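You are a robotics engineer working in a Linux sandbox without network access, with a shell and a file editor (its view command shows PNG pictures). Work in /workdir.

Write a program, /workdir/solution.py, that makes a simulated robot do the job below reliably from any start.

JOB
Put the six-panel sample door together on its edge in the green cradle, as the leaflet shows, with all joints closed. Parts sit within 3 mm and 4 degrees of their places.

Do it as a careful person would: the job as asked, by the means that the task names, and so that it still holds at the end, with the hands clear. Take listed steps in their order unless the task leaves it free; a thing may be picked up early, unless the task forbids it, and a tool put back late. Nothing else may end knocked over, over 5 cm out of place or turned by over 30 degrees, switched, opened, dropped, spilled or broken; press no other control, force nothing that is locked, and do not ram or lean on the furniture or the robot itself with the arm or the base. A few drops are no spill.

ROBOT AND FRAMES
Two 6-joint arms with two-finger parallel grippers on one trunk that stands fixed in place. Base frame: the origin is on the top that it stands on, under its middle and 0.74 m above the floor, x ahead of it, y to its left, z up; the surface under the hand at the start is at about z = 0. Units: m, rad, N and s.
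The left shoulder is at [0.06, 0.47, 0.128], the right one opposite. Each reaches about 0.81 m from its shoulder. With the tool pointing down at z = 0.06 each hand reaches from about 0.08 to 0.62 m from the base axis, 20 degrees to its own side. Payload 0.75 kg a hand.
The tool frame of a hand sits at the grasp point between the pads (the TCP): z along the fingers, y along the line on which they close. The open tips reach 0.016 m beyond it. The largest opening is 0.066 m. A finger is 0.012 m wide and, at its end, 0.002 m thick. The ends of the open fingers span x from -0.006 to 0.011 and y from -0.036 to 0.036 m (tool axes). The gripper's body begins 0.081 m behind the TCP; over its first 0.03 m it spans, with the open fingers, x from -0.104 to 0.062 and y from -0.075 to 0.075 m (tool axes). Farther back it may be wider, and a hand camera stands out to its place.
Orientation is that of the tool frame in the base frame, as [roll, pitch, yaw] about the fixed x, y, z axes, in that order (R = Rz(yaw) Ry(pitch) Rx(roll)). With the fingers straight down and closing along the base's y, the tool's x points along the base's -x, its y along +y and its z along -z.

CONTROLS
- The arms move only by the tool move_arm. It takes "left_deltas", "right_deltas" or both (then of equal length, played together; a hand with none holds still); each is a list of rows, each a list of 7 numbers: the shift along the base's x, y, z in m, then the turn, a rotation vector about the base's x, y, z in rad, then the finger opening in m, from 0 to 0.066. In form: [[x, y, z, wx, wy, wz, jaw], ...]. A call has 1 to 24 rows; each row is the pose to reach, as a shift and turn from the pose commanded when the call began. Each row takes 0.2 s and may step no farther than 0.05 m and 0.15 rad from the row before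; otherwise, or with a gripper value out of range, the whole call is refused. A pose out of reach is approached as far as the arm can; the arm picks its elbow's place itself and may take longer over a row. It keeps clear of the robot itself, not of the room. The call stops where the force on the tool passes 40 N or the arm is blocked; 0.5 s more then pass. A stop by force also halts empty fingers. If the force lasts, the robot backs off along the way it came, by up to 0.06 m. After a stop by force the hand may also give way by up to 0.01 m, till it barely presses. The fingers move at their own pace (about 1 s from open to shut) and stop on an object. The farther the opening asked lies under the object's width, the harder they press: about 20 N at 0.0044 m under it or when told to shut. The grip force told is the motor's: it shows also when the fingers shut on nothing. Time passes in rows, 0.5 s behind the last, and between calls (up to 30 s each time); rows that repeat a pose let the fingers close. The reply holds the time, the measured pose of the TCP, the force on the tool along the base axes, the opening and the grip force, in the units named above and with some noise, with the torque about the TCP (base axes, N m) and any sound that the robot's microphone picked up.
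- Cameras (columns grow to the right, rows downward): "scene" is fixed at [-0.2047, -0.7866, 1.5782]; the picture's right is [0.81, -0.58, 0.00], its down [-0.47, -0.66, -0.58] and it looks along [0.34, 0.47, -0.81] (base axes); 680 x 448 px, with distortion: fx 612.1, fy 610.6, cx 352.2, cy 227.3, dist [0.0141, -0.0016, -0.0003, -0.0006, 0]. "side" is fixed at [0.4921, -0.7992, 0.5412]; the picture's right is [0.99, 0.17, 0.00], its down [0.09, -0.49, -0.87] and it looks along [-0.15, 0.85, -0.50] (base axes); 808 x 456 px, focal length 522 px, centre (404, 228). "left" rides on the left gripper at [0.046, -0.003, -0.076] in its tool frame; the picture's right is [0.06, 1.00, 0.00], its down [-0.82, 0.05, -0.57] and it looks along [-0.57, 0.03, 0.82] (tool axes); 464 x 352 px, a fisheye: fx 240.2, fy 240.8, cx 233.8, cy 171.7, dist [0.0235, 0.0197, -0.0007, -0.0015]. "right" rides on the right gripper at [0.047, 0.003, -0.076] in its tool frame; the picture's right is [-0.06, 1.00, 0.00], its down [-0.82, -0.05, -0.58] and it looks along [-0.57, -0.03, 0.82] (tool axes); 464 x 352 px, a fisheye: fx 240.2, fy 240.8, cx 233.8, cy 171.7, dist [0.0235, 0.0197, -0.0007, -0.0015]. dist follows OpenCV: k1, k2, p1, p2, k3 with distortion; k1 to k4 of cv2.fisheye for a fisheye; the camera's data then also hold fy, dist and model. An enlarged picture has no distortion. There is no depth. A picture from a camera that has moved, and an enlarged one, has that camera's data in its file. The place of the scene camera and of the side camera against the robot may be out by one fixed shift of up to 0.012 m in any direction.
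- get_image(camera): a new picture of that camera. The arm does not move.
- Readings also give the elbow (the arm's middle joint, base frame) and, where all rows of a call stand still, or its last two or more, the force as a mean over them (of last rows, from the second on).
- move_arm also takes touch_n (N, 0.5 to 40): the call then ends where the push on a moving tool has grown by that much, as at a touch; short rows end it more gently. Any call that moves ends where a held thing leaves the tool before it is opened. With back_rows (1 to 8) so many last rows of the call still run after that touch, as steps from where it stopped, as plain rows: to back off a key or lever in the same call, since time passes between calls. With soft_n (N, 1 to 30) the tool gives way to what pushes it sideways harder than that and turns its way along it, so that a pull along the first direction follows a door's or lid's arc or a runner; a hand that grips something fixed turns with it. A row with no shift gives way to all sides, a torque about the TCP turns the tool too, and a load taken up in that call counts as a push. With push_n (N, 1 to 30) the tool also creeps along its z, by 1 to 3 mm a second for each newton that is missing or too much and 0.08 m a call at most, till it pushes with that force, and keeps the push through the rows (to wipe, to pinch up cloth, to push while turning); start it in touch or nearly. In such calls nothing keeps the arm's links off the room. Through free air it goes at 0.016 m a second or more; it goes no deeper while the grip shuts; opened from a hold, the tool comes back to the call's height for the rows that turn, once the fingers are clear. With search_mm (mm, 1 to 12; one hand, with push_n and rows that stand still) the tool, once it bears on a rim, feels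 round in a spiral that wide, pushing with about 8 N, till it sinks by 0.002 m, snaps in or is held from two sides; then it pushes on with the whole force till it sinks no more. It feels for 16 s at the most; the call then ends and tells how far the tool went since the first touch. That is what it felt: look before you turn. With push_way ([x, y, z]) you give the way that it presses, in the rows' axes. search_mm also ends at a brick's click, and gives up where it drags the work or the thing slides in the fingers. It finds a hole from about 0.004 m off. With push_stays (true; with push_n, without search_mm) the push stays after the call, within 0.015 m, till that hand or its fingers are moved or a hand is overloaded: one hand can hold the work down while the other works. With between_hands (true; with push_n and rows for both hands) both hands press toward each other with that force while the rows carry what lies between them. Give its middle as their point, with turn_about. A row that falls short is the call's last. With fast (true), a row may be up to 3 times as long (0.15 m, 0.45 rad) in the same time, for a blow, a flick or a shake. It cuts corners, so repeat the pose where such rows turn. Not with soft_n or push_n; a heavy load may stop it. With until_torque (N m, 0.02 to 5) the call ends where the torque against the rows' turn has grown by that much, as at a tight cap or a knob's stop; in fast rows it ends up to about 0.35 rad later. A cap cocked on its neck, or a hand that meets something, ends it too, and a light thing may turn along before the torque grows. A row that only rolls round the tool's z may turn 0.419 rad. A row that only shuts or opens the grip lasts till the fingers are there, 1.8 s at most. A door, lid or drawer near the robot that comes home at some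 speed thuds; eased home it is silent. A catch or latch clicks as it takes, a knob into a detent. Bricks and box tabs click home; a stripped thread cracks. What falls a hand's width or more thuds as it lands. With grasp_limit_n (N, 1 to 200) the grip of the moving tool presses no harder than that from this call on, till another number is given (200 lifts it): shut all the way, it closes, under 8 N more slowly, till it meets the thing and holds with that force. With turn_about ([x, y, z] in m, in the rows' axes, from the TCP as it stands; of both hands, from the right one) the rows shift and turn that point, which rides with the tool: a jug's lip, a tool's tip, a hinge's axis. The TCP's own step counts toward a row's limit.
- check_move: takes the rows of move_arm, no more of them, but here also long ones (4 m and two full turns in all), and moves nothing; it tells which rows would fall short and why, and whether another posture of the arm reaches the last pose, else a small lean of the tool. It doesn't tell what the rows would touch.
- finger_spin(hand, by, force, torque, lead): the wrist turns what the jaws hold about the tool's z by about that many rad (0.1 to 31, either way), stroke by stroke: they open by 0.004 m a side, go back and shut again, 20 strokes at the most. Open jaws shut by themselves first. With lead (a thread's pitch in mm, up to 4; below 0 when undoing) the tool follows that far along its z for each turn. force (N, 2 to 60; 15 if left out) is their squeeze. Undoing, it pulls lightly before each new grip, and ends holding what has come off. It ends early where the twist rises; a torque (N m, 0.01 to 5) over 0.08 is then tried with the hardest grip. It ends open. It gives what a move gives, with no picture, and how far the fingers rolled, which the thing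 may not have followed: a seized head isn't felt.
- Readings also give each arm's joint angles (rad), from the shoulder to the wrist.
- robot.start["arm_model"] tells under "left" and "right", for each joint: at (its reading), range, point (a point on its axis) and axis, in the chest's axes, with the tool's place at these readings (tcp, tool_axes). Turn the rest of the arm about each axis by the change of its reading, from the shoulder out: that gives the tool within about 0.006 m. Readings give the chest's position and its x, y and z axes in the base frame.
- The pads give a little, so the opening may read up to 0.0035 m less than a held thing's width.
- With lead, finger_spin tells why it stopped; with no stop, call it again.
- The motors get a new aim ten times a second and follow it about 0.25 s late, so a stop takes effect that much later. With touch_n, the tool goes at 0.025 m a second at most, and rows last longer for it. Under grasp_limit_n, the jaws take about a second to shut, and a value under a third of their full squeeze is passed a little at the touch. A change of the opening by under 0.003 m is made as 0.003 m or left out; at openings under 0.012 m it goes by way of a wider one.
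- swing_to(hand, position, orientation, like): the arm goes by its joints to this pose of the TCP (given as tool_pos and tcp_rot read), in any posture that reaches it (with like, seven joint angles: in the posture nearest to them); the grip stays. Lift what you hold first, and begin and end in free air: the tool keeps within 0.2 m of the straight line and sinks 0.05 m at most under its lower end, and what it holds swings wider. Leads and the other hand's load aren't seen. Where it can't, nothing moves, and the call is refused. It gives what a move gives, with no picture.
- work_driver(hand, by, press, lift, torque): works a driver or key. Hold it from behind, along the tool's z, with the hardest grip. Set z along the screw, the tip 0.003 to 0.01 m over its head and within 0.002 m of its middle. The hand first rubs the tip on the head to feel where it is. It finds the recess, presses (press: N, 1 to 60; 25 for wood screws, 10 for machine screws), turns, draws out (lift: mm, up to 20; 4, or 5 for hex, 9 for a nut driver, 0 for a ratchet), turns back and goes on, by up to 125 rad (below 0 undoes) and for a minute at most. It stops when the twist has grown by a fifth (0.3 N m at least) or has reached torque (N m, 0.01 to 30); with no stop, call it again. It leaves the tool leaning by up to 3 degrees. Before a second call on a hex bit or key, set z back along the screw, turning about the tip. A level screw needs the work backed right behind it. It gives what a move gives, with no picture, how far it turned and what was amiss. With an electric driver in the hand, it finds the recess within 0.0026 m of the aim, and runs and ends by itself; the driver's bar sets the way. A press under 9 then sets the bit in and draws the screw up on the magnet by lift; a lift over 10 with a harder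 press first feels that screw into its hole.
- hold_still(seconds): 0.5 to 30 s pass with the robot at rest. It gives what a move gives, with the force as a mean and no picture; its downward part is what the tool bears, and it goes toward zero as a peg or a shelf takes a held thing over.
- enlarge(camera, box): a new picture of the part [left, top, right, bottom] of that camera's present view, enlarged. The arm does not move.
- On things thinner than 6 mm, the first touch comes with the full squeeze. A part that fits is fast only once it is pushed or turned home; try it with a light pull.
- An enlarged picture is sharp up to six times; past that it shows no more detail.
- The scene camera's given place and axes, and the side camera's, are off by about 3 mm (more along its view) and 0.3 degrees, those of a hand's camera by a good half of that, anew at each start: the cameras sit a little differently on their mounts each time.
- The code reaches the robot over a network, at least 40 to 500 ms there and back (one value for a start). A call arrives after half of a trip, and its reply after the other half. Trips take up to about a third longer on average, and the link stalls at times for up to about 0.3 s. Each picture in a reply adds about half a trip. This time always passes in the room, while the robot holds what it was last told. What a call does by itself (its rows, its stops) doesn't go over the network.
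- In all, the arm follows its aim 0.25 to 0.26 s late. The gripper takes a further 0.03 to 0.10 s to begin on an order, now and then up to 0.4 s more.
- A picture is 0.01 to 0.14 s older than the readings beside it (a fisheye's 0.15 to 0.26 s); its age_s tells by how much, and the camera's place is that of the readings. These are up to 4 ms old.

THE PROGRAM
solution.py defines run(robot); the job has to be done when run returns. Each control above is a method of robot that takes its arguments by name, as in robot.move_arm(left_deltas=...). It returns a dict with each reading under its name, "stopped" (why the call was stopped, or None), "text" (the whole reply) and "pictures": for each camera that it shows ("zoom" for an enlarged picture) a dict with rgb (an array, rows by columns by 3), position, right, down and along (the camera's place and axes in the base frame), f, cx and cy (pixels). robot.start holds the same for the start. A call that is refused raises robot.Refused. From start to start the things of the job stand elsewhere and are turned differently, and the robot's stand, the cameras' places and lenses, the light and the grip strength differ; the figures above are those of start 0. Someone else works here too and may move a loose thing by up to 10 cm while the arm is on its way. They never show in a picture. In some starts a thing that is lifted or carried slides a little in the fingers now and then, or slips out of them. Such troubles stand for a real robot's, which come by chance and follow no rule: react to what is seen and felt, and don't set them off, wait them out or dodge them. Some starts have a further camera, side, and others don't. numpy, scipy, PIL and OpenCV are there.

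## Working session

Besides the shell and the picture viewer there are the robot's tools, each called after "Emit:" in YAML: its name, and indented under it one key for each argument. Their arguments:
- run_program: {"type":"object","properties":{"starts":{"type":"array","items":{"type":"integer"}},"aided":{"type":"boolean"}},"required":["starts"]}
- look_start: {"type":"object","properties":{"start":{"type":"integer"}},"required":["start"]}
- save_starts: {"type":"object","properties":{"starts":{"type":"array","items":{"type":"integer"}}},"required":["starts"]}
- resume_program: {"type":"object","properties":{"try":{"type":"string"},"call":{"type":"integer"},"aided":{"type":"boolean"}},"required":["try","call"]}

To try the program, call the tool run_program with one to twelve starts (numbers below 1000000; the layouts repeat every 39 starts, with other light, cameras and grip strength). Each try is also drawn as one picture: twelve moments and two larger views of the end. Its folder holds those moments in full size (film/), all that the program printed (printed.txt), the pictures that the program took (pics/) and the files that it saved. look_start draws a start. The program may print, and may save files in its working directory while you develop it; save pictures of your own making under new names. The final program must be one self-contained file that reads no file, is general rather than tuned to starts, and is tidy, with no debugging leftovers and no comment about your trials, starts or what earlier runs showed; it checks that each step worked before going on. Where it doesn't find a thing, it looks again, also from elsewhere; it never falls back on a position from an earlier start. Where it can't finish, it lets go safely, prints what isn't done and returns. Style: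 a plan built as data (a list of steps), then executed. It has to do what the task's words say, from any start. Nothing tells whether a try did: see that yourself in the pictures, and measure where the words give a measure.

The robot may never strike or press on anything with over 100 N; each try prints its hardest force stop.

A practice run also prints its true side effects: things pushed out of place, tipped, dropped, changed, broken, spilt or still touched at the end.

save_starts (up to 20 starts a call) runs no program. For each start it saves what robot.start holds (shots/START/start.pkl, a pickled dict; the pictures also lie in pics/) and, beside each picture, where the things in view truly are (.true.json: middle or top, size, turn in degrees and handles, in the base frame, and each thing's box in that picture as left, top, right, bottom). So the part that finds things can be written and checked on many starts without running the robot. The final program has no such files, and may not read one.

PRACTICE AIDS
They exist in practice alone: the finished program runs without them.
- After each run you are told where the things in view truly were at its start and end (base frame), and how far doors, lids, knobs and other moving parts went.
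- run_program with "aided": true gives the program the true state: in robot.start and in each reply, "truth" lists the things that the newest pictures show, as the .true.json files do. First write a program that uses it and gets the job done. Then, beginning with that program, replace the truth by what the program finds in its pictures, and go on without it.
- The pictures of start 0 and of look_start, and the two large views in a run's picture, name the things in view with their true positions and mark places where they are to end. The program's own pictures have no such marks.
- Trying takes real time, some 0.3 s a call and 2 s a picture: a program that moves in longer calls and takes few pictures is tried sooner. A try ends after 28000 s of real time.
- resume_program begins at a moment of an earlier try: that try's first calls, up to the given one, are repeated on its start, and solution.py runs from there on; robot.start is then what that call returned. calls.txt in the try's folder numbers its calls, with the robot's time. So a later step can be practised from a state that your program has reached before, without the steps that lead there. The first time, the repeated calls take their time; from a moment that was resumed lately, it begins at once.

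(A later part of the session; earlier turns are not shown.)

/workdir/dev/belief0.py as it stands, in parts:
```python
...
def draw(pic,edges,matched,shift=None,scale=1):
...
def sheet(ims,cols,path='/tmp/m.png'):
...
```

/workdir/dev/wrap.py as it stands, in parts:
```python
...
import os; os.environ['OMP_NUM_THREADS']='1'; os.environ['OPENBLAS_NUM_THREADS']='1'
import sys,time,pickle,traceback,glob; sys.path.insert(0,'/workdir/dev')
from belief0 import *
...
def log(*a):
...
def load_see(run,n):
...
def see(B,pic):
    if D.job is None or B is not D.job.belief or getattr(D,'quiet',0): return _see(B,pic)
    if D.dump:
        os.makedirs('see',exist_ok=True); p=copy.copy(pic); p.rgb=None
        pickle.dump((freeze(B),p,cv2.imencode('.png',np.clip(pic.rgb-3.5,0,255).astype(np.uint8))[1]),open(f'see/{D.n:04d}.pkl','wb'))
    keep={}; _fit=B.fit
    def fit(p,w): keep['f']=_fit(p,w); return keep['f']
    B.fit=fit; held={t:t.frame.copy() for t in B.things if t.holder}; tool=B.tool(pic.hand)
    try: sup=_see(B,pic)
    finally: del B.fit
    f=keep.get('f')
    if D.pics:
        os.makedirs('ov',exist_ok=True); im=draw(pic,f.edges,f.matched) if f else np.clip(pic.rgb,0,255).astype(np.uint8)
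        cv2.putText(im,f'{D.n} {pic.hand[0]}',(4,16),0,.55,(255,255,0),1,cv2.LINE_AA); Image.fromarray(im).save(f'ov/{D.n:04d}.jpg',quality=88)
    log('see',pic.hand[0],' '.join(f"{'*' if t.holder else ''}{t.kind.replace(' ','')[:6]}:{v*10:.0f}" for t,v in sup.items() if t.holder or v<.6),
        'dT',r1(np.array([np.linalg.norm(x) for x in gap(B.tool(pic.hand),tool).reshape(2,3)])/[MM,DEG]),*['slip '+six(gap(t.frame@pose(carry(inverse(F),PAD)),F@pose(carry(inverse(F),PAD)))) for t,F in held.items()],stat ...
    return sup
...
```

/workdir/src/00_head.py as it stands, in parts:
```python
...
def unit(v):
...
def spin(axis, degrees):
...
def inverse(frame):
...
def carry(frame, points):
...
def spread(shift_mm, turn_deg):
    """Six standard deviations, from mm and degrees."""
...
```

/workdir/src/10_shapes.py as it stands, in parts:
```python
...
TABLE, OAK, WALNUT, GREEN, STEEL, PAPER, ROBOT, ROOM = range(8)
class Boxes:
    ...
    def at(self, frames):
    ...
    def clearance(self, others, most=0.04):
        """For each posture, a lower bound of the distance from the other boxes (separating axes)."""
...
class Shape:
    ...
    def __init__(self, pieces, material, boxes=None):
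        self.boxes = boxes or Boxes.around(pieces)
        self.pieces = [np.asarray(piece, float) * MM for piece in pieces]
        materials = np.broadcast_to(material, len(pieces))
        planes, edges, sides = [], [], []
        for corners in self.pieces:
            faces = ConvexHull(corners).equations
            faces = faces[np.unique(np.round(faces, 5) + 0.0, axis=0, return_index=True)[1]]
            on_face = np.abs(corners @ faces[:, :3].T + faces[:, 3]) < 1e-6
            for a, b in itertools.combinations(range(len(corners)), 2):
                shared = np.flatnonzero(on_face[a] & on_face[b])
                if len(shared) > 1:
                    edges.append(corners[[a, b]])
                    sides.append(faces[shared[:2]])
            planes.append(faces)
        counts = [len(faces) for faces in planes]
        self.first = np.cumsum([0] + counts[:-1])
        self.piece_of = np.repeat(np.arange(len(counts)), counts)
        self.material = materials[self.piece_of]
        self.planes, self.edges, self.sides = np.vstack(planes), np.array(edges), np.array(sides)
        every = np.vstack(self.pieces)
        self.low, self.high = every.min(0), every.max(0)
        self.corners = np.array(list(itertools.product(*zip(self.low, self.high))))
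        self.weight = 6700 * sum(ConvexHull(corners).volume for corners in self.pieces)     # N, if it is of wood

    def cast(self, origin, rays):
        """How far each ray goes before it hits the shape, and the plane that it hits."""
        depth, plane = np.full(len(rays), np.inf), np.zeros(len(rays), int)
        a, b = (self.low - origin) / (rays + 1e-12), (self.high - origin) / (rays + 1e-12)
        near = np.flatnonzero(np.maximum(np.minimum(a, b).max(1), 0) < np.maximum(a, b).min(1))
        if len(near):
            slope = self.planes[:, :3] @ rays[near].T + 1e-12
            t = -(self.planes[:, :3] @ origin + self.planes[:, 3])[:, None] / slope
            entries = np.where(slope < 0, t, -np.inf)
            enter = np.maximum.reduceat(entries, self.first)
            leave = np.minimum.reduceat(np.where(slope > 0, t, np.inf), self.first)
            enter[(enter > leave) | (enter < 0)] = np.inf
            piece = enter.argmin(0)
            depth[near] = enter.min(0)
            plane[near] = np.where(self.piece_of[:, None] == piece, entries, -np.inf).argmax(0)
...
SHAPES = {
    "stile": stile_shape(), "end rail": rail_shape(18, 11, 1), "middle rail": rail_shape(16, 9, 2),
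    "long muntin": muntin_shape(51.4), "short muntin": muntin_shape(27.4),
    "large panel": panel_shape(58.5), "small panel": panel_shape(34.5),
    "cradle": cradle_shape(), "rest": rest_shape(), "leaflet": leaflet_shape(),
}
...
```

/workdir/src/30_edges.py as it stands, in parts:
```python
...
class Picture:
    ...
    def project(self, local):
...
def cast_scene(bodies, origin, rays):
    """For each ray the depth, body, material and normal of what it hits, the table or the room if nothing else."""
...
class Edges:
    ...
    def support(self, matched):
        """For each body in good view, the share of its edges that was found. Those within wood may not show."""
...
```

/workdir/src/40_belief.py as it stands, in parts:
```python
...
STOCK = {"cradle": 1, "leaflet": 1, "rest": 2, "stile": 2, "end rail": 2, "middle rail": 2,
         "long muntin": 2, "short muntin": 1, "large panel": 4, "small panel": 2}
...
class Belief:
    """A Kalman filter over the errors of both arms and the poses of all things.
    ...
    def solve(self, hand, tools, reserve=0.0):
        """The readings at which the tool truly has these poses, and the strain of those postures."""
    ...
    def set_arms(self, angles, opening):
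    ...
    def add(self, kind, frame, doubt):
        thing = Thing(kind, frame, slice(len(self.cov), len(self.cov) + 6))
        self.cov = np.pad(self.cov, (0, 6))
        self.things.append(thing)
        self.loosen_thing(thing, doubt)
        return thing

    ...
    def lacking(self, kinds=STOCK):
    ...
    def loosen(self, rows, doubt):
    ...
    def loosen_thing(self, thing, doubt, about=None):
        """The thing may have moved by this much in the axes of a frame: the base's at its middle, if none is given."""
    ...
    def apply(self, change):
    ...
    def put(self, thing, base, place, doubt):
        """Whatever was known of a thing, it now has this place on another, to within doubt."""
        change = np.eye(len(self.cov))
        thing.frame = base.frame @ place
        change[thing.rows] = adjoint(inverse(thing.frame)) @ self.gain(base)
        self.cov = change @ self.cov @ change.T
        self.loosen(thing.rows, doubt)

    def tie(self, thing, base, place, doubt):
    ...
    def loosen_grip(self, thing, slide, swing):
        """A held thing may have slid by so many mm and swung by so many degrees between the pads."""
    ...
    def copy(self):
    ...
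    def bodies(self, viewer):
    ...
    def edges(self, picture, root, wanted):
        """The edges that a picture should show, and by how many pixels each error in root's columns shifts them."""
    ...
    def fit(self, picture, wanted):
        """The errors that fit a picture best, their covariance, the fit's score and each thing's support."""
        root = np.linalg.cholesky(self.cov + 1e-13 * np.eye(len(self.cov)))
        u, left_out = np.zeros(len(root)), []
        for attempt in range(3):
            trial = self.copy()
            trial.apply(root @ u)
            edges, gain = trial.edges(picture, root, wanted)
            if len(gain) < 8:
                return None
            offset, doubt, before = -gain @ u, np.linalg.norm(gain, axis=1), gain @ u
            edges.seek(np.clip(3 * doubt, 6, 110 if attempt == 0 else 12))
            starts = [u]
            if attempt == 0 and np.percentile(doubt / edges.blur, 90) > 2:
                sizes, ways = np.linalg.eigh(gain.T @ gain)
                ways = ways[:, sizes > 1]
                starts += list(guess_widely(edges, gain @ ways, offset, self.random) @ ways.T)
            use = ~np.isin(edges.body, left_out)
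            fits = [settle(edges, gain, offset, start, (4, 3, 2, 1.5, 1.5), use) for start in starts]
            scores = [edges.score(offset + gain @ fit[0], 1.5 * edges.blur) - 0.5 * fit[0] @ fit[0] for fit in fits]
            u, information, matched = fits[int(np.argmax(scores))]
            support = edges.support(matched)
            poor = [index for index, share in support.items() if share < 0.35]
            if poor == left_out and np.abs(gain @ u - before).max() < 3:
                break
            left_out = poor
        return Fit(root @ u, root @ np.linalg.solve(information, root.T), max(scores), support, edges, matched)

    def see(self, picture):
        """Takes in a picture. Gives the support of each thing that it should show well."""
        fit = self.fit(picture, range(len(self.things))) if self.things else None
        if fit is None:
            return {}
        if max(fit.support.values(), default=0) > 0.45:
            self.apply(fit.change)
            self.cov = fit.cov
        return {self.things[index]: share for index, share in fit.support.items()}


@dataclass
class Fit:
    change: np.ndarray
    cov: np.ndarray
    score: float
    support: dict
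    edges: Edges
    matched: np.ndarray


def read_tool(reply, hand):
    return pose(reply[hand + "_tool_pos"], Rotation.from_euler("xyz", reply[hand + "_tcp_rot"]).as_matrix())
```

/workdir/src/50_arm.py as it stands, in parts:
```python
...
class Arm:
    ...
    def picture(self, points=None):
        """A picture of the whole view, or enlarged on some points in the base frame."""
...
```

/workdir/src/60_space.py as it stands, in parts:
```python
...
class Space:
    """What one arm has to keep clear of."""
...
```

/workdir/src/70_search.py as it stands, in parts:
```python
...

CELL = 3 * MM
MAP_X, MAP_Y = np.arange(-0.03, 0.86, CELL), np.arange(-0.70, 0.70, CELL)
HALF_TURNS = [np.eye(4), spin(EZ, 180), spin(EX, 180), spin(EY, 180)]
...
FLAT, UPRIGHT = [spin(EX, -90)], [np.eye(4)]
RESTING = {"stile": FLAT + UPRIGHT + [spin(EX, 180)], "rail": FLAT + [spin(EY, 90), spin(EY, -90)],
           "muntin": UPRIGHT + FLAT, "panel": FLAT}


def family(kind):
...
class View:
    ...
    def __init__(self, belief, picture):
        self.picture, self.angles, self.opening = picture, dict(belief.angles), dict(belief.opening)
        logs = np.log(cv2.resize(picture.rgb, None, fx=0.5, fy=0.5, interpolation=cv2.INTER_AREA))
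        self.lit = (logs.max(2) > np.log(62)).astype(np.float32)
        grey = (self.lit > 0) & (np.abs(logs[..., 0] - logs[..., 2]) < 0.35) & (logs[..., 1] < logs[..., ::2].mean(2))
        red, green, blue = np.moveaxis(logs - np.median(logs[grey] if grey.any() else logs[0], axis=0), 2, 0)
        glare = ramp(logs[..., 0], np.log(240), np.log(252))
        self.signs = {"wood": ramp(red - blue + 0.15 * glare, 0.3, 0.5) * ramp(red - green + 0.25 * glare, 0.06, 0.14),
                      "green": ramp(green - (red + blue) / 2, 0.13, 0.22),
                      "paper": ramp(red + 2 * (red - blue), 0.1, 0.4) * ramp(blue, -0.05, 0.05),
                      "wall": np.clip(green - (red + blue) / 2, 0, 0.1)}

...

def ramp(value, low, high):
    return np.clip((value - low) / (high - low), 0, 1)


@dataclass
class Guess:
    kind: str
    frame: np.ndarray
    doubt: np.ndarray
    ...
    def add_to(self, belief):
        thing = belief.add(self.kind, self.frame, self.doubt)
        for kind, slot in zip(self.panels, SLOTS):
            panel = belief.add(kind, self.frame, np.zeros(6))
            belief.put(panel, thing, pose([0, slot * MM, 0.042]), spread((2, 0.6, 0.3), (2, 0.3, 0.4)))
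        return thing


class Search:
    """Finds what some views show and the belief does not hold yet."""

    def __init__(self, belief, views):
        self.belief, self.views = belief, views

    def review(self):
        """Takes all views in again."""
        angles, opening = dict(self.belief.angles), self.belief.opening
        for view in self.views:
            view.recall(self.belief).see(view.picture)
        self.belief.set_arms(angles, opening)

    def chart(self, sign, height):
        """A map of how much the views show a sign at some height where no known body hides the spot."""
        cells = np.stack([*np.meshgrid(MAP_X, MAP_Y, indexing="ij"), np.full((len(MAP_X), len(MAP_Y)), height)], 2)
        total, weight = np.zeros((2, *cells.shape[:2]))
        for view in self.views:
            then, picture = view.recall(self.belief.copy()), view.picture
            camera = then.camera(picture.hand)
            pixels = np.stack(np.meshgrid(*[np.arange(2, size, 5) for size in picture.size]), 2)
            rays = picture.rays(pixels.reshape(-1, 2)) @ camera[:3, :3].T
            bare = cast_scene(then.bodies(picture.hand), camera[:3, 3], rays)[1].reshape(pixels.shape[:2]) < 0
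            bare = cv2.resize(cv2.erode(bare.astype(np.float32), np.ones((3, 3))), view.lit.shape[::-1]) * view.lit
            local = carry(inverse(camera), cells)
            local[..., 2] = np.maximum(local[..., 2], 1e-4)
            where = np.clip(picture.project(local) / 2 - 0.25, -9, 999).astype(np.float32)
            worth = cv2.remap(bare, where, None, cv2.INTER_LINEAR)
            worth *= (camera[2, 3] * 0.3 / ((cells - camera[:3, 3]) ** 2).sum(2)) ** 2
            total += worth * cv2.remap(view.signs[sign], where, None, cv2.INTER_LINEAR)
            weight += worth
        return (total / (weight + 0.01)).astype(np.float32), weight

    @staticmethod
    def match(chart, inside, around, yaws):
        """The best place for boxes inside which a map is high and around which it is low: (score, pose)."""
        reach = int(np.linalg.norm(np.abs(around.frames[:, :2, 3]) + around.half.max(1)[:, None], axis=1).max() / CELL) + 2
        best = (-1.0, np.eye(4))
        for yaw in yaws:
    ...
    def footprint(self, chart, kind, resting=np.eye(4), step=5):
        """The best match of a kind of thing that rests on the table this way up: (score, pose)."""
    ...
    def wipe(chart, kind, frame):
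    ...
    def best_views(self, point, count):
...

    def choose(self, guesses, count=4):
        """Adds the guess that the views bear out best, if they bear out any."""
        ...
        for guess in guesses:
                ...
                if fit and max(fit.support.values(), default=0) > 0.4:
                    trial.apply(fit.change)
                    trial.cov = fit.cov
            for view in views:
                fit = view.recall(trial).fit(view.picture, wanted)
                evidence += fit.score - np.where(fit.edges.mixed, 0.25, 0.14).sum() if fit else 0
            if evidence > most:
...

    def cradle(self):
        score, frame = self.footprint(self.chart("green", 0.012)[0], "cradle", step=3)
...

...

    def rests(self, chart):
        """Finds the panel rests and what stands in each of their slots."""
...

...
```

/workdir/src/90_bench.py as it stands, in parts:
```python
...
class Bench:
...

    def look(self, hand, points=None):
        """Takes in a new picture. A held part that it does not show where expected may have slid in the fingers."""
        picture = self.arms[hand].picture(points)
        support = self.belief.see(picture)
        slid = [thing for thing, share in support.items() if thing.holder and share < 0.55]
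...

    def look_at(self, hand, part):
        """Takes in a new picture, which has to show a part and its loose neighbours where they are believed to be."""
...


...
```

```bash
cd /workdir; rm -rf dev/src_old dev/src_old2; cp -r src dev/src_025; cat dev/sub.py; cat > /tmp/e.py <<'EOF'
import re
def sub(f,a,b):
    p='/workdir/src/'+f; s=open(p).read(); assert s.count(a)==1,(f,s.count(a),a[:60]); open(p,'w').write(s.replace(a,b))
def between(f,a,b,new):
    """replaces from a up to (not including) b"""
    p='/workdir/src/'+f; s=open(p).read(); assert s.count(a)==1,(f,s.count(a),a); i=s.index(a); j=s.index(b,i+1) if b else len(s); open(p,'w').write(s[:i]+new+s[j:])
EOF
cp /tmp/e.py dev/ed.py
cat > /tmp/a.py <<'EOF'
import sys; sys.path.insert(0,'/workdir/dev')
from ed import *
between('40_belief.py','    def see(self, picture):','\n\n@dataclass\nclass Fit','''    def see(self, picture):
        """Takes in a picture. Gives the support of each thing that it should show well.

        Loose things that it does not show where expected may have slid a little, on the table or in the fingers.
        """
        everything = range(len(self.things))
        fit = self.fit(picture, everything) if self.things else None
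        if fit is None:
            return {}
        trial = self.copy()
        poor = [trial.things[index] for index, share in fit.support.items() if share < 0.55]
        poor = [thing for thing in poor if thing.place is None and thing.kind not in ("cradle", "leaflet")]
        for thing in poor:
            if thing.holder:
                trial.loosen_grip(thing, 5, 8)
            else:
                trial.loosen_thing(thing, spread((4, 4, 1.5), 2))
        second = poor and trial.fit(picture, everything)
        if second and second.merit > fit.merit + 1.5:
            fit = second
        if max(fit.support.values(), default=0) > 0.45:
            self.take(fit)
        return {self.things[index]: share for index, share in fit.support.items()}

    def take(self, fit):
        self.apply(fit.change)
        self.cov = fit.cov
''')
sub('40_belief.py','''    score: float
    support: dict
    edges: Edges
    matched: np.ndarray
''','''    merit: float        # above 0 if its edges are found more often than by chance
    support: dict
    edges: Edges
    matched: np.ndarray
''')
sub('40_belief.py','''        return Fit(root @ u, root @ np.linalg.solve(information, root.T), max(scores), support, edges, matched)''',
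'''        merit = max(scores) - np.where(edges.mixed, 0.25, 0.14).sum()
        return Fit(root @ u, root @ np.linalg.solve(information, root.T), merit, support, edges, matched)''')
between('90_bench.py','    def look(self, hand, points=None):','    def look_at(','''    def look(self, hand, points=None):
        return self.belief.see(self.arms[hand].picture(points))

''')
sub('70_search.py','''                    trial.apply(fit.change)
                    trial.cov = fit.cov
''','''                    trial.take(fit)
''')
sub('70_search.py','fit.score - np.where(fit.edges.mixed, 0.25, 0.14).sum() if fit','fit.merit if fit')
p='/workdir/dev/wrap.py'; s=open(p).read()
s=s.replace('''    keep={}; _fit=B.fit
    def fit(p,w): keep['f']=_fit(p,w); return keep['f']
    B.fit=fit; held=''','''    keep={}; _fit=Belief.fit; _take=Belief.take
    def fit(b,p,w): f=_fit(b,p,w); keep.setdefault('f',f); return f
    def take(b,f): keep['2']=f is not keep['f']; keep['f']=f; _take(b,f)
    Belief.fit=fit; Belief.take=take; held=''').replace("finally: del B.fit","finally: Belief.fit=_fit; Belief.take=_take").replace("log('see',pic.hand[0],","log('see',pic.hand[0]+'2'*keep.get('2',0),")
open(p,'w').write(s)
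EOF
python /tmp/a.py; cat > /tmp/b.py <<'EOF'
import sys; sys.path.insert(0,'/workdir/dev')
from wrap import *
ims=[]
for run,n in [('025_start9',304),('025_start9',314),('023_start10',161),('023_start10',323),('023_start14',192),('023_start4',121),('023_start4',171),('025_start25',116)]:
    try: B,p=load_see(run,n)
    except Exception as e: print(run,n,e); continue
    f=B.fit(p,range(len(B.things))); a={B.things[i].kind+str(i):round(s,2) for i,s in f.support.items() if s<.6}
    t0=time.time(); sup=B.see(p); print(run,n,round(f.merit),a,'->',{t.kind:round(s,2) for t,s in sup.items() if s<.6},round(time.time()-t0,2))
    f=B.fit(p,range(len(B.things))); ims.append(draw(p,f.edges,f.matched))
sheet(ims,4)
EOF
python /tmp/b.py | sed 's/np.float64//g'
```

```text
def sub(p,*pairs):
    p='/workdir/'+p; s=open(p).read()
    for a,b in zip(pairs[::2],pairs[1::2]):
        assert s.count(a)>=1,(p,a); s=s.replace(a,b)
    open(p,'w').write(s)
025_start9 304 -35 {'rest2': (0.42), 'rest6': (0.56), 'large panel7': (0.06), 'large panel8': (0.4), 'small panel9': (0.59)} -> {} 0.19
025_start9 314 11 {'small panel3': (0.12)} -> {} 0.22
023_start10 161 27 {'middle rail13': (0.0)} -> {'middle rail': (0.0)} 0.13
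023_start10 323 [Errno 2] No such file or directory: '/workdir/runs/023_start10/see/0323.pkl'
023_start14 192 [Errno 2] No such file or directory: '/workdir/runs/023_start14/see/0192.pkl'
023_start4 121 50 {'middle rail15': (0.04)} -> {'middle rail': (0.04)} 0.23
023_start4 171 20 {'short muntin16': (0.08)} -> {'short muntin': (0.08)} 0.11
025_start25 116 36 {'middle rail14': (0.07)} -> {'middle rail': (0.07)} 0.13
```

View /tmp/m.png

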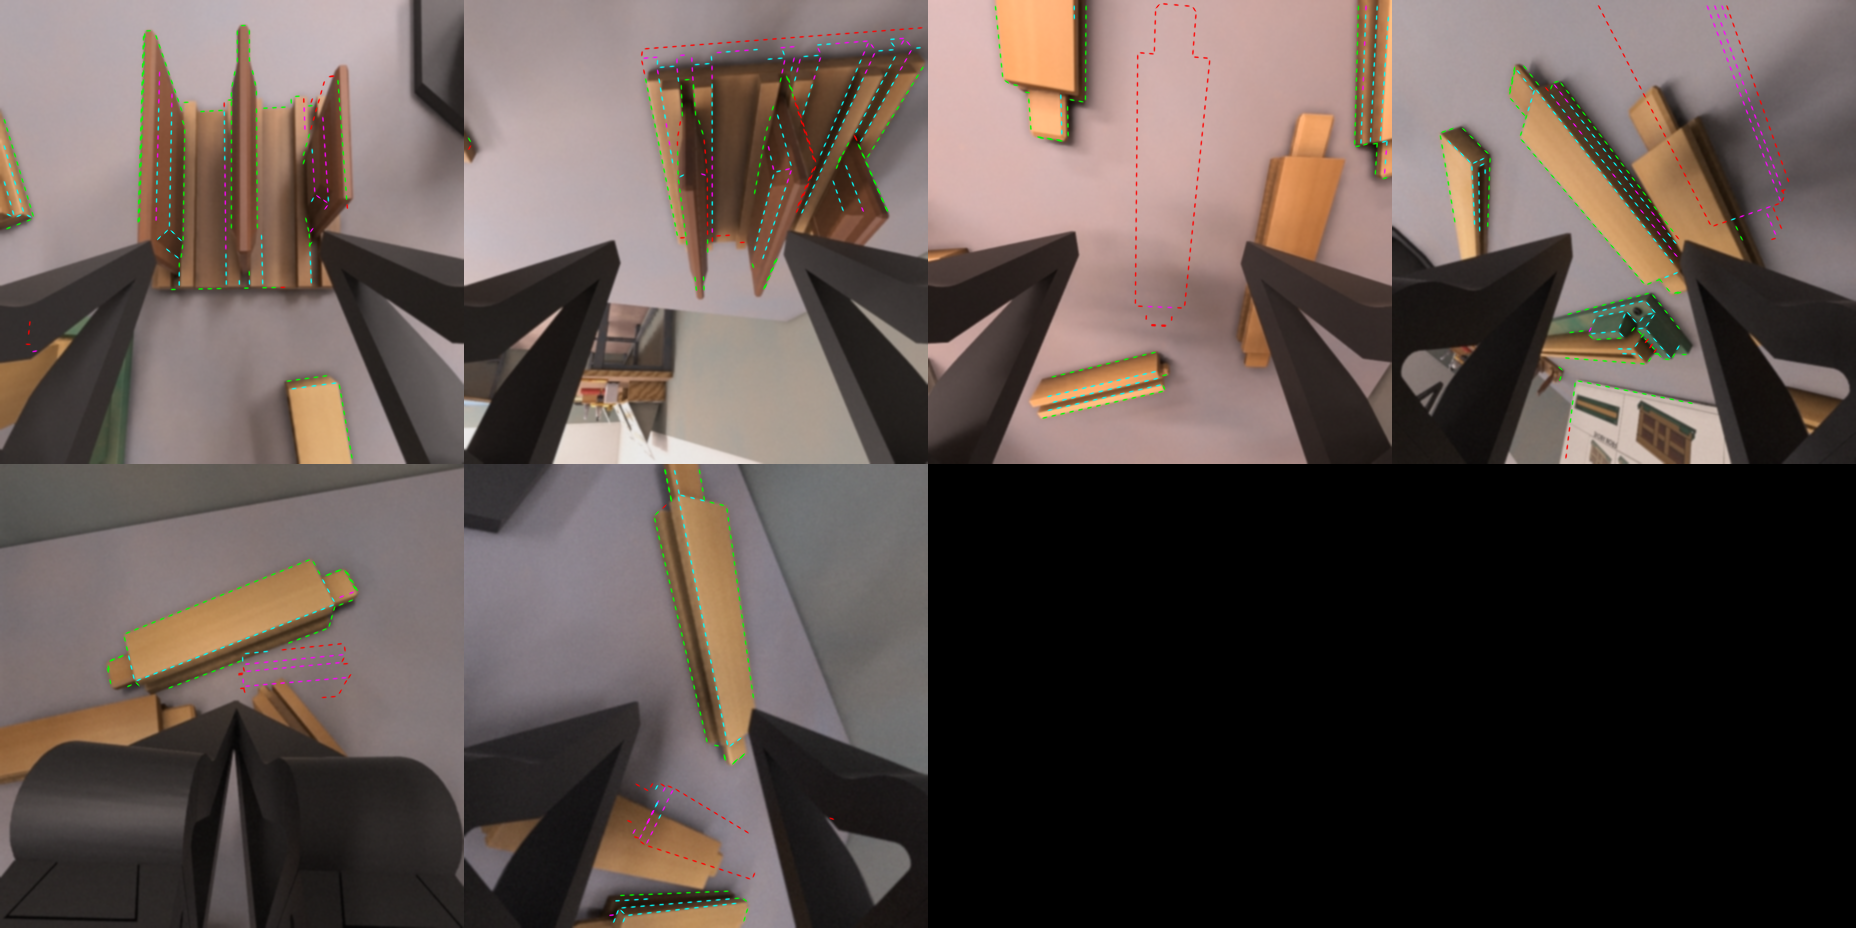

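```bash
cd /workdir; cat > /tmp/a.py <<'EOF'
import sys; sys.path.insert(0,'/workdir/dev')
from ed import *
f='70_search.py'
between(f,'        self.signs = {"wood"','\n\ndef ramp','''        wood = ramp(red - blue + 0.15 * glare, 0.3, 0.5) * ramp(red - green + 0.25 * glare, 0.06, 0.14)
        reddish = ramp((red - green) / np.maximum(red - blue, 0.1), 0.43, 0.51)
        self.signs = {"wood": wood, OAK: wood * (1 - reddish), WALNUT: wood * reddish,
                      "green": ramp(green - (red + blue) / 2, 0.13, 0.22),
                      "paper": ramp(red + 2 * (red - blue), 0.1, 0.4) * ramp(blue, -0.05, 0.05),
                      "wall": np.clip(green - (red + blue) / 2, 0, 0.1)}

    def recall(self, belief):
        """Sets a belief's arms to where they were when the picture was taken."""
        belief.set_arms(self.angles, self.opening)
        return belief

    def expected(self, belief):
        """The camera's pose, and coarse pictures of the depth, the body and the material that it should see."""
        then, picture = self.recall(belief.copy()), self.picture
        camera = then.camera(picture.hand)
        pixels = np.stack(np.meshgrid(*[np.arange(size // COARSE) for size in picture.size]), 2) * COARSE + 1.5
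        rays = picture.rays(pixels.reshape(-1, 2)) @ camera[:3, :3].T
        hits = cast_scene(then.bodies(picture.hand), camera[:3, 3], rays)[:3]
        return camera, *(hit.reshape(pixels.shape[:2]).astype(np.float32) for hit in hits)
''')
sub(f,'CELL = 3 * MM\n','CELL = 3 * MM       # of maps of the table\nCOARSE = 4          # pixels\n')
sub(f,'''@dataclass
class Guess:''','''def map_cells(height):
    return np.stack(np.broadcast_arrays(MAP_X[:, None], MAP_Y, height), 2)


def random_poses(random, places):
    poses = np.tile(np.eye(4), (len(places), 1, 1))
    poses[:, :3, :3], poses[:, :3, 3] = Rotation.from_quat(random.normal(size=(len(places), 4))).as_matrix(), places
    return poses


def resting_poses(random, kind, places):
    """Poses in which a part lies on the table at some places, any way up and turned at random."""
    ways = np.array([way @ turned for way in RESTING[family(kind)] for turned in HALF_TURNS])
    poses = random.choice(ways, len(places))
    yaws = random.uniform(0, 2 * np.pi, (len(places), 1))
    poses[:, :3, :3] = Rotation.from_rotvec(yaws * EZ).as_matrix() @ poses[:, :3, :3]
    poses[:, :3, 3] = np.c_[places[:, :2], np.abs(poses[:, 2, :3]) @ SHAPES[kind].high]
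    return poses


class Outlines:
    """Where some views show the wood of a kind of part although the belief holds none there, and where they do not."""

    def __init__(self, belief, views, kind):
        self.belief, self.kind, self.shape, self.layers = belief, kind, SHAPES[kind], []
        wood, square = self.shape.material[0], np.ones((3, 3))
        for view in views:
            camera, depth, _, material = view.expected(belief)
            odds = cv2.resize((2 * view.signs[wood] - 1) * view.lit, depth.shape[::-1], interpolation=cv2.INTER_AREA)
            odds[np.isin(material, (PAPER, ROOM)) & (odds > 0)] *= 0.2      # the leaflet has pictures of wood
            odds[cv2.dilate(np.isin(material, (wood, ROBOT)).astype(np.uint8), square) > 0] = 0
            self.layers.append((view.picture, camera, np.pad(depth, 1), np.pad(odds, 1)))
        self.points, self.facings = self.shape.skin(belief.random, 150)

    def odds(self, points):
        """For each view its camera's place, and how much it speaks for the wood at these points, from -1 to 1."""
        for picture, camera, depth, odds in self.layers:
            local = carry(inverse(camera), points)
            local[..., 2] = np.maximum(local[..., 2], 1e-4)
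            cell = np.clip((picture.project(local) + 0.5) / COARSE + 1, 0, np.array(depth.shape[::-1]) - 1).astype(int)
            cell = cell[..., 1], cell[..., 0]
            yield camera[:3, 3], odds[cell] * (local[..., 2] < depth[cell] + 4 * MM)

    def occupancy(self, points):
        odds = np.array([odds for _, odds in self.odds(points)])
        return odds.sum(0) / (np.abs(odds).sum(0) + 0.5)

    def cover(self, frames):
        """For each pose of the part, the area that speaks for it less that against it, and both together."""
        axes = frames[:, :3, :3].transpose(0, 2, 1)
        points, facings, total = self.points @ axes + frames[:, None, :3, 3], self.facings @ axes, 0
        for eye, odds in self.odds(points):
            areas = odds * np.maximum((facings * unit(eye - frames[:, None, :3, 3])).sum(2), 0)
            total = total + np.array([areas.sum(1), np.abs(areas).sum(1)])
        return total

    def spots(self):
        """Where there seems to be such wood, the largest spots first."""
        heights = np.array([0.008, 0.025, 0.05, 0.08])
        occupancy = np.array([self.occupancy(map_cells(height)) - height for height in heights])
        wood = cv2.morphologyEx((occupancy.max(0) > 0.4).astype(np.uint8), cv2.MORPH_OPEN, np.ones((3, 3)))
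        count, labels = cv2.connectedComponents(wood)
        worth, cells = np.maximum(occupancy.max(0), 0) ** 4, map_cells(heights[occupancy.argmax(0)])
        order = 1 + np.argsort(-np.bincount(labels.ravel(), worth.ravel(), count)[1:])
        return [np.average(cells[labels == label], 0, worth[labels == label]) for label in order[:6]]

    def likely_poses(self, spot, count=3):
        """Poses near a spot that cover the wood best and go through nothing, from a random search."""
        random, solid = self.belief.random, Space(self.belief, HANDS[0], other_arm=False).boxes

        def merit(frames):
            sunk = -self.shape.boxes.at(frames).clearance(solid, 0.0)
            below = np.abs(frames[:, 2, :3]) @ self.shape.high - frames[:, 2, 3]
            return self.cover(frames)[0] * (1 - ramp(sunk, 0.009, 0.025)) * (1 - ramp(below, 0.002, 0.02))

        places = spot + random.normal(0, (0.035, 0.035, 0.03), (6000, 3))
        places = random.permutation(np.repeat(places[np.argsort(-self.occupancy(places))[:250]], 16, axis=0))
        frames = np.vstack([resting_poses(random, self.kind, places[:1500]), random_poses(random, places[1500:])])
        merits = merit(frames)
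        for keep, size in zip((120, 80, 60, 40, 30, 20, 20, 12, 12, 12), np.geomspace(1, 0.12, 10)):
            parents = frames[np.argsort(-merits)[:keep]]
            steps = random.normal(size=(keep, 1200 // keep, 6)) * size * np.r_[[0.008] * 3, 0.012 / self.shape.levers]
            steps *= random.random(steps.shape) < 0.6
            steps[:, 0] = 0
            brood = np.tile(np.eye(4), (steps.size // 6, 1, 1))
            brood[:, :3, 3] = steps[..., :3].reshape(-1, 3)
            brood[:, :3, :3] = Rotation.from_rotvec(steps[..., 3:].reshape(-1, 3)).as_matrix()
            brood = parents[:, None] @ brood.reshape(keep, -1, 4, 4)
            merits = merit(brood.reshape(-1, 4, 4)).reshape(keep, -1)
            frames, merits = brood[np.arange(keep), merits.argmax(1)], merits.max(1)
        chosen = []
        for frame in frames[np.argsort(-merits)]:
            if all(self.shape.apart(frame @ turned, known) > 6 * MM for known in chosen for turned in HALF_TURNS):
                chosen.append(frame)
        return chosen[:count]


@dataclass
class Guess:''')
between(f,'class Search:','    @staticmethod\n    def match','''class Search:
    """Finds what some views show and the belief does not hold yet."""

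    def __init__(self, belief, views):
        self.belief, self.views, self.prior = belief, views, belief.cov.copy()

    def review(self):
        """Takes all views in anew, so that none of them counts twice."""
        angles, opening, known = dict(self.belief.angles), self.belief.opening, len(self.prior)
        self.belief.cov[:known, :known] = self.prior
        self.prior = self.belief.cov.copy()
        for view in self.views:
            view.recall(self.belief).see(view.picture)
        self.belief.set_arms(angles, opening)

    def chart(self, sign, height):
        """A map of how much the views show a sign at some height where no known body hides the spot."""
        cells = map_cells(height)
        total, weight = np.zeros((2, *cells.shape[:2]))
        for view in self.views:
            camera, _, body, _ = view.expected(self.belief)
            bare = cv2.resize(cv2.erode((body < 0).astype(np.float32), np.ones((3, 3))), view.lit.shape[::-1])
            local = carry(inverse(camera), cells)
            local[..., 2] = np.maximum(local[..., 2], 1e-4)
            where = np.clip(view.picture.project(local) / 2 - 0.25, -9, 999).astype(np.float32)
            worth = cv2.remap(bare * view.lit, where, None, cv2.INTER_LINEAR)
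            worth *= (camera[2, 3] * 0.3 / ((cells - camera[:3, 3]) ** 2).sum(2)) ** 2
            total += worth * cv2.remap(view.signs[sign], where, None, cv2.INTER_LINEAR)
            weight += worth
        return (total / (weight + 0.01)).astype(np.float32), weight

''')
between(f,'    def choose(self, guesses, count=4):','    def cradle(self):','''    def weigh(self, guess, views):
        """Fits a guess to the edges in some views. Gives how well they bear it out, and the guess as fitted."""
        trial = self.belief.copy()
        thing = guess.add_to(trial)
        wanted = range(len(self.belief.things), len(trial.things))
        for view in views:
            fit = view.recall(trial).fit(view.picture, wanted)
            if fit and max(fit.support.values(), default=0) > 0.4:
                trial.take(fit)
        fits = [view.recall(trial).fit(view.picture, wanted) for view in views]
        return sum(fit.merit for fit in fits if fit), replace(guess, frame=thing.frame)

    def choose(self, guesses, views, outlines=None):
        """Adds the guess that the views bear out best, if they bear out any."""
        weighed = [self.weigh(guess, views) for guess in guesses]
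        if outlines:
            net, total = outlines.cover(np.array([guess.frame for _, guess in weighed]))
            weighed = [(merit * share, guess) for (merit, guess), share in zip(weighed, net / (total + 2e-4))
                       if share > 0.3]
        merit, best = max(weighed, key=lambda pair: pair[0], default=(0, None))
        return best.add_to(self.belief) if merit > 0 else None

''')
between(f,'    def rests(self, chart):','',"""    def rests(self):
        \"\"\"Finds the panel rests and what stands in each of their slots.\"\"\"
        chart = self.chart("wood", 0.011)[0]
        while self.belief.lacking(["rest"]):
            score, frame = self.footprint(chart, "rest")
            if score < 0.4:
                return
            self.wipe(chart, "rest", frame)
            self.choose([Guess("rest", frame @ spin(EZ, yaw), spread((4, 4, 0.1), (0.1, 0.1, 3)), panels)
                         for yaw in (0, 90) for panels in FILLINGS], self.best_views(frame[:3, 3], 4))

    def laid_out(self, name):
        \"\"\"Finds all parts of a family that lie as they were laid out, or else none of them.\"\"\"
        kinds = [kind for kind in STOCK if family(kind) == name]
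        wanted, found = [kind for kind in kinds for _ in range(STOCK[kind])], []
        if any(thing.kind in kinds for thing in self.belief.things):
            return
        chart = self.chart("wood", 0.011)[0]

        def matches(chart):
            return [self.footprint(chart, kind, RESTING[name][0], 2 if name == "stile" else 6) for kind in kinds]

        while len(found) < len(wanted):
            (score, place), kind = max(zip(matches(chart), kinds), key=lambda match: match[0][0])
            if score < 0.4:
                return
            near = np.hypot(MAP_X[:, None] - place[0, 3], MAP_Y - place[1, 3]) < SHAPES[kind].high.max() + 0.03
            views = self.best_views(place[:3, 3], 4)
            weighed = {kind: self.weigh(Guess(kind, frame, spread((3, 3, 0.1), (0.1, 0.1, 4))), views)
                       for kind, (_, frame) in zip(kinds, matches(chart * near))}
            self.wipe(chart, kind, place)
            merit, best = max(weighed.values(), key=lambda pair: pair[0])
            if merit > 0:
                self.wipe(chart, best.kind, best.frame)
                found.append(weighed)
        order = max(itertools.permutations(wanted), key=lambda order: sum(at[kind][0] for at, kind in zip(found, order)))
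        for weighed, kind in zip(found, order):
            weighed[kind][1].add_to(self.belief)
        self.review()

    def large_things(self):
        for kind, find in (("cradle", self.cradle), ("leaflet", self.leaflet), ("rest", self.rests)):
            if self.belief.lacking([kind]):
                find()
                self.review()
        self.laid_out("stile")
        self.laid_out("rail")

    def stray(self, kind, spot, likely=()):
        \"\"\"Finds a part near a spot, however it lies. Some likely poses of it may be given.\"\"\"
        views = self.best_views(spot, 5)
        outlines = Outlines(self.belief, views, kind)
        frames = outlines.likely_poses(spot)
        if family(kind) == "muntin":        # its outline is much the same on either side
            frames += [frame @ spin(EX, 90) for frame in frames]
        doubt = np.r_[[2.5 * MM] * 3, np.minimum(3.5 * MM / SHAPES[kind].levers, 0.2)]
        if part := self.choose([Guess(kind, frame, doubt) for frame in [*frames, *likely]], views, outlines):
            self.review()
        return part
""")
sub(f,'''        thing = belief.add(self.kind, self.frame, self.doubt)
''','''        thing = belief.add(self.kind, self.frame, self.doubt)
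''')
sub(f,'''           "muntin": UPRIGHT + FLAT, "panel": FLAT}
''','''           "muntin": UPRIGHT + FLAT, "panel": FLAT}       # the first is how they are laid out
FILLINGS = sorted(set(itertools.permutations(["small panel", "large panel", "large panel"])))       # of a rest
''')
sub(f,'Guess(kind, frame, spread((3, 3, 0.1), (0.1, 0.1, 4)))','Guess(kind, frame, LYING[name])')
sub(f,'FILLINGS = sorted','''LYING = {"stile": spread((3, 0.1, 3), (0.1, 4, 0.1)), "rail": spread((3, 0.1, 3), (0.1, 4, 0.1)),
         "muntin": spread((3, 3, 0.1), (0.1, 0.1, 4))}      # how well a map tells their poses then, in their own axes
FILLINGS = sorted''')
sub('40_belief.py','        self.loosen_thing(thing, doubt)\n        return thing','        self.loosen(thing.rows, doubt)\n        return thing')
sub('10_shapes.py','''     # N, if it is of wood

''','''     # N, if it is of wood
        self.levers = np.hypot(np.roll(self.high, 1), np.roll(self.high, 2))    # its farthest reach from each axis

    def apart(self, frame, another):
        """How far its corners lie apart at the most in two poses."""
        return np.linalg.norm(carry(frame, self.corners) - carry(another, self.corners), axis=1).max()

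    def skin(self, random, count):
        """Points spread over the faces of its first box, and outward vectors as long as each point's share of area."""
        half, middle = self.boxes.half[0], self.boxes.frames[0, :3, 3]
        areas = 8 * half.prod() / half
        outward = random.choice(np.eye(3), count, p=areas / areas.sum()) * np.resize([1, -1], (count, 1))
        spots = np.where(outward, outward, random.uniform(-1, 1, (count, 3)))
        return middle + spots * half, outward * areas.sum() / count

''')
EOF
python /tmp/a.py; grep -n "belief.add(\|\.add(" src/*.py
```

```text
src/60_space.py:75:                checked.add((a, b))
src/70_search.py:167:        thing = belief.add(self.kind, self.frame, self.doubt)
src/70_search.py:169:            panel = belief.add(kind, self.frame, np.zeros(6))
src/70_search.py:275:            self.belief.add("cradle", frame, spread((15, 15, 0.1), (0.03, 0.03, 4)))
src/70_search.py:282:            self.belief.add("leaflet", frame @ pose([0, 0.097, 0]), spread((6, 10, 1), (1, 0.3, 1.5)))
```

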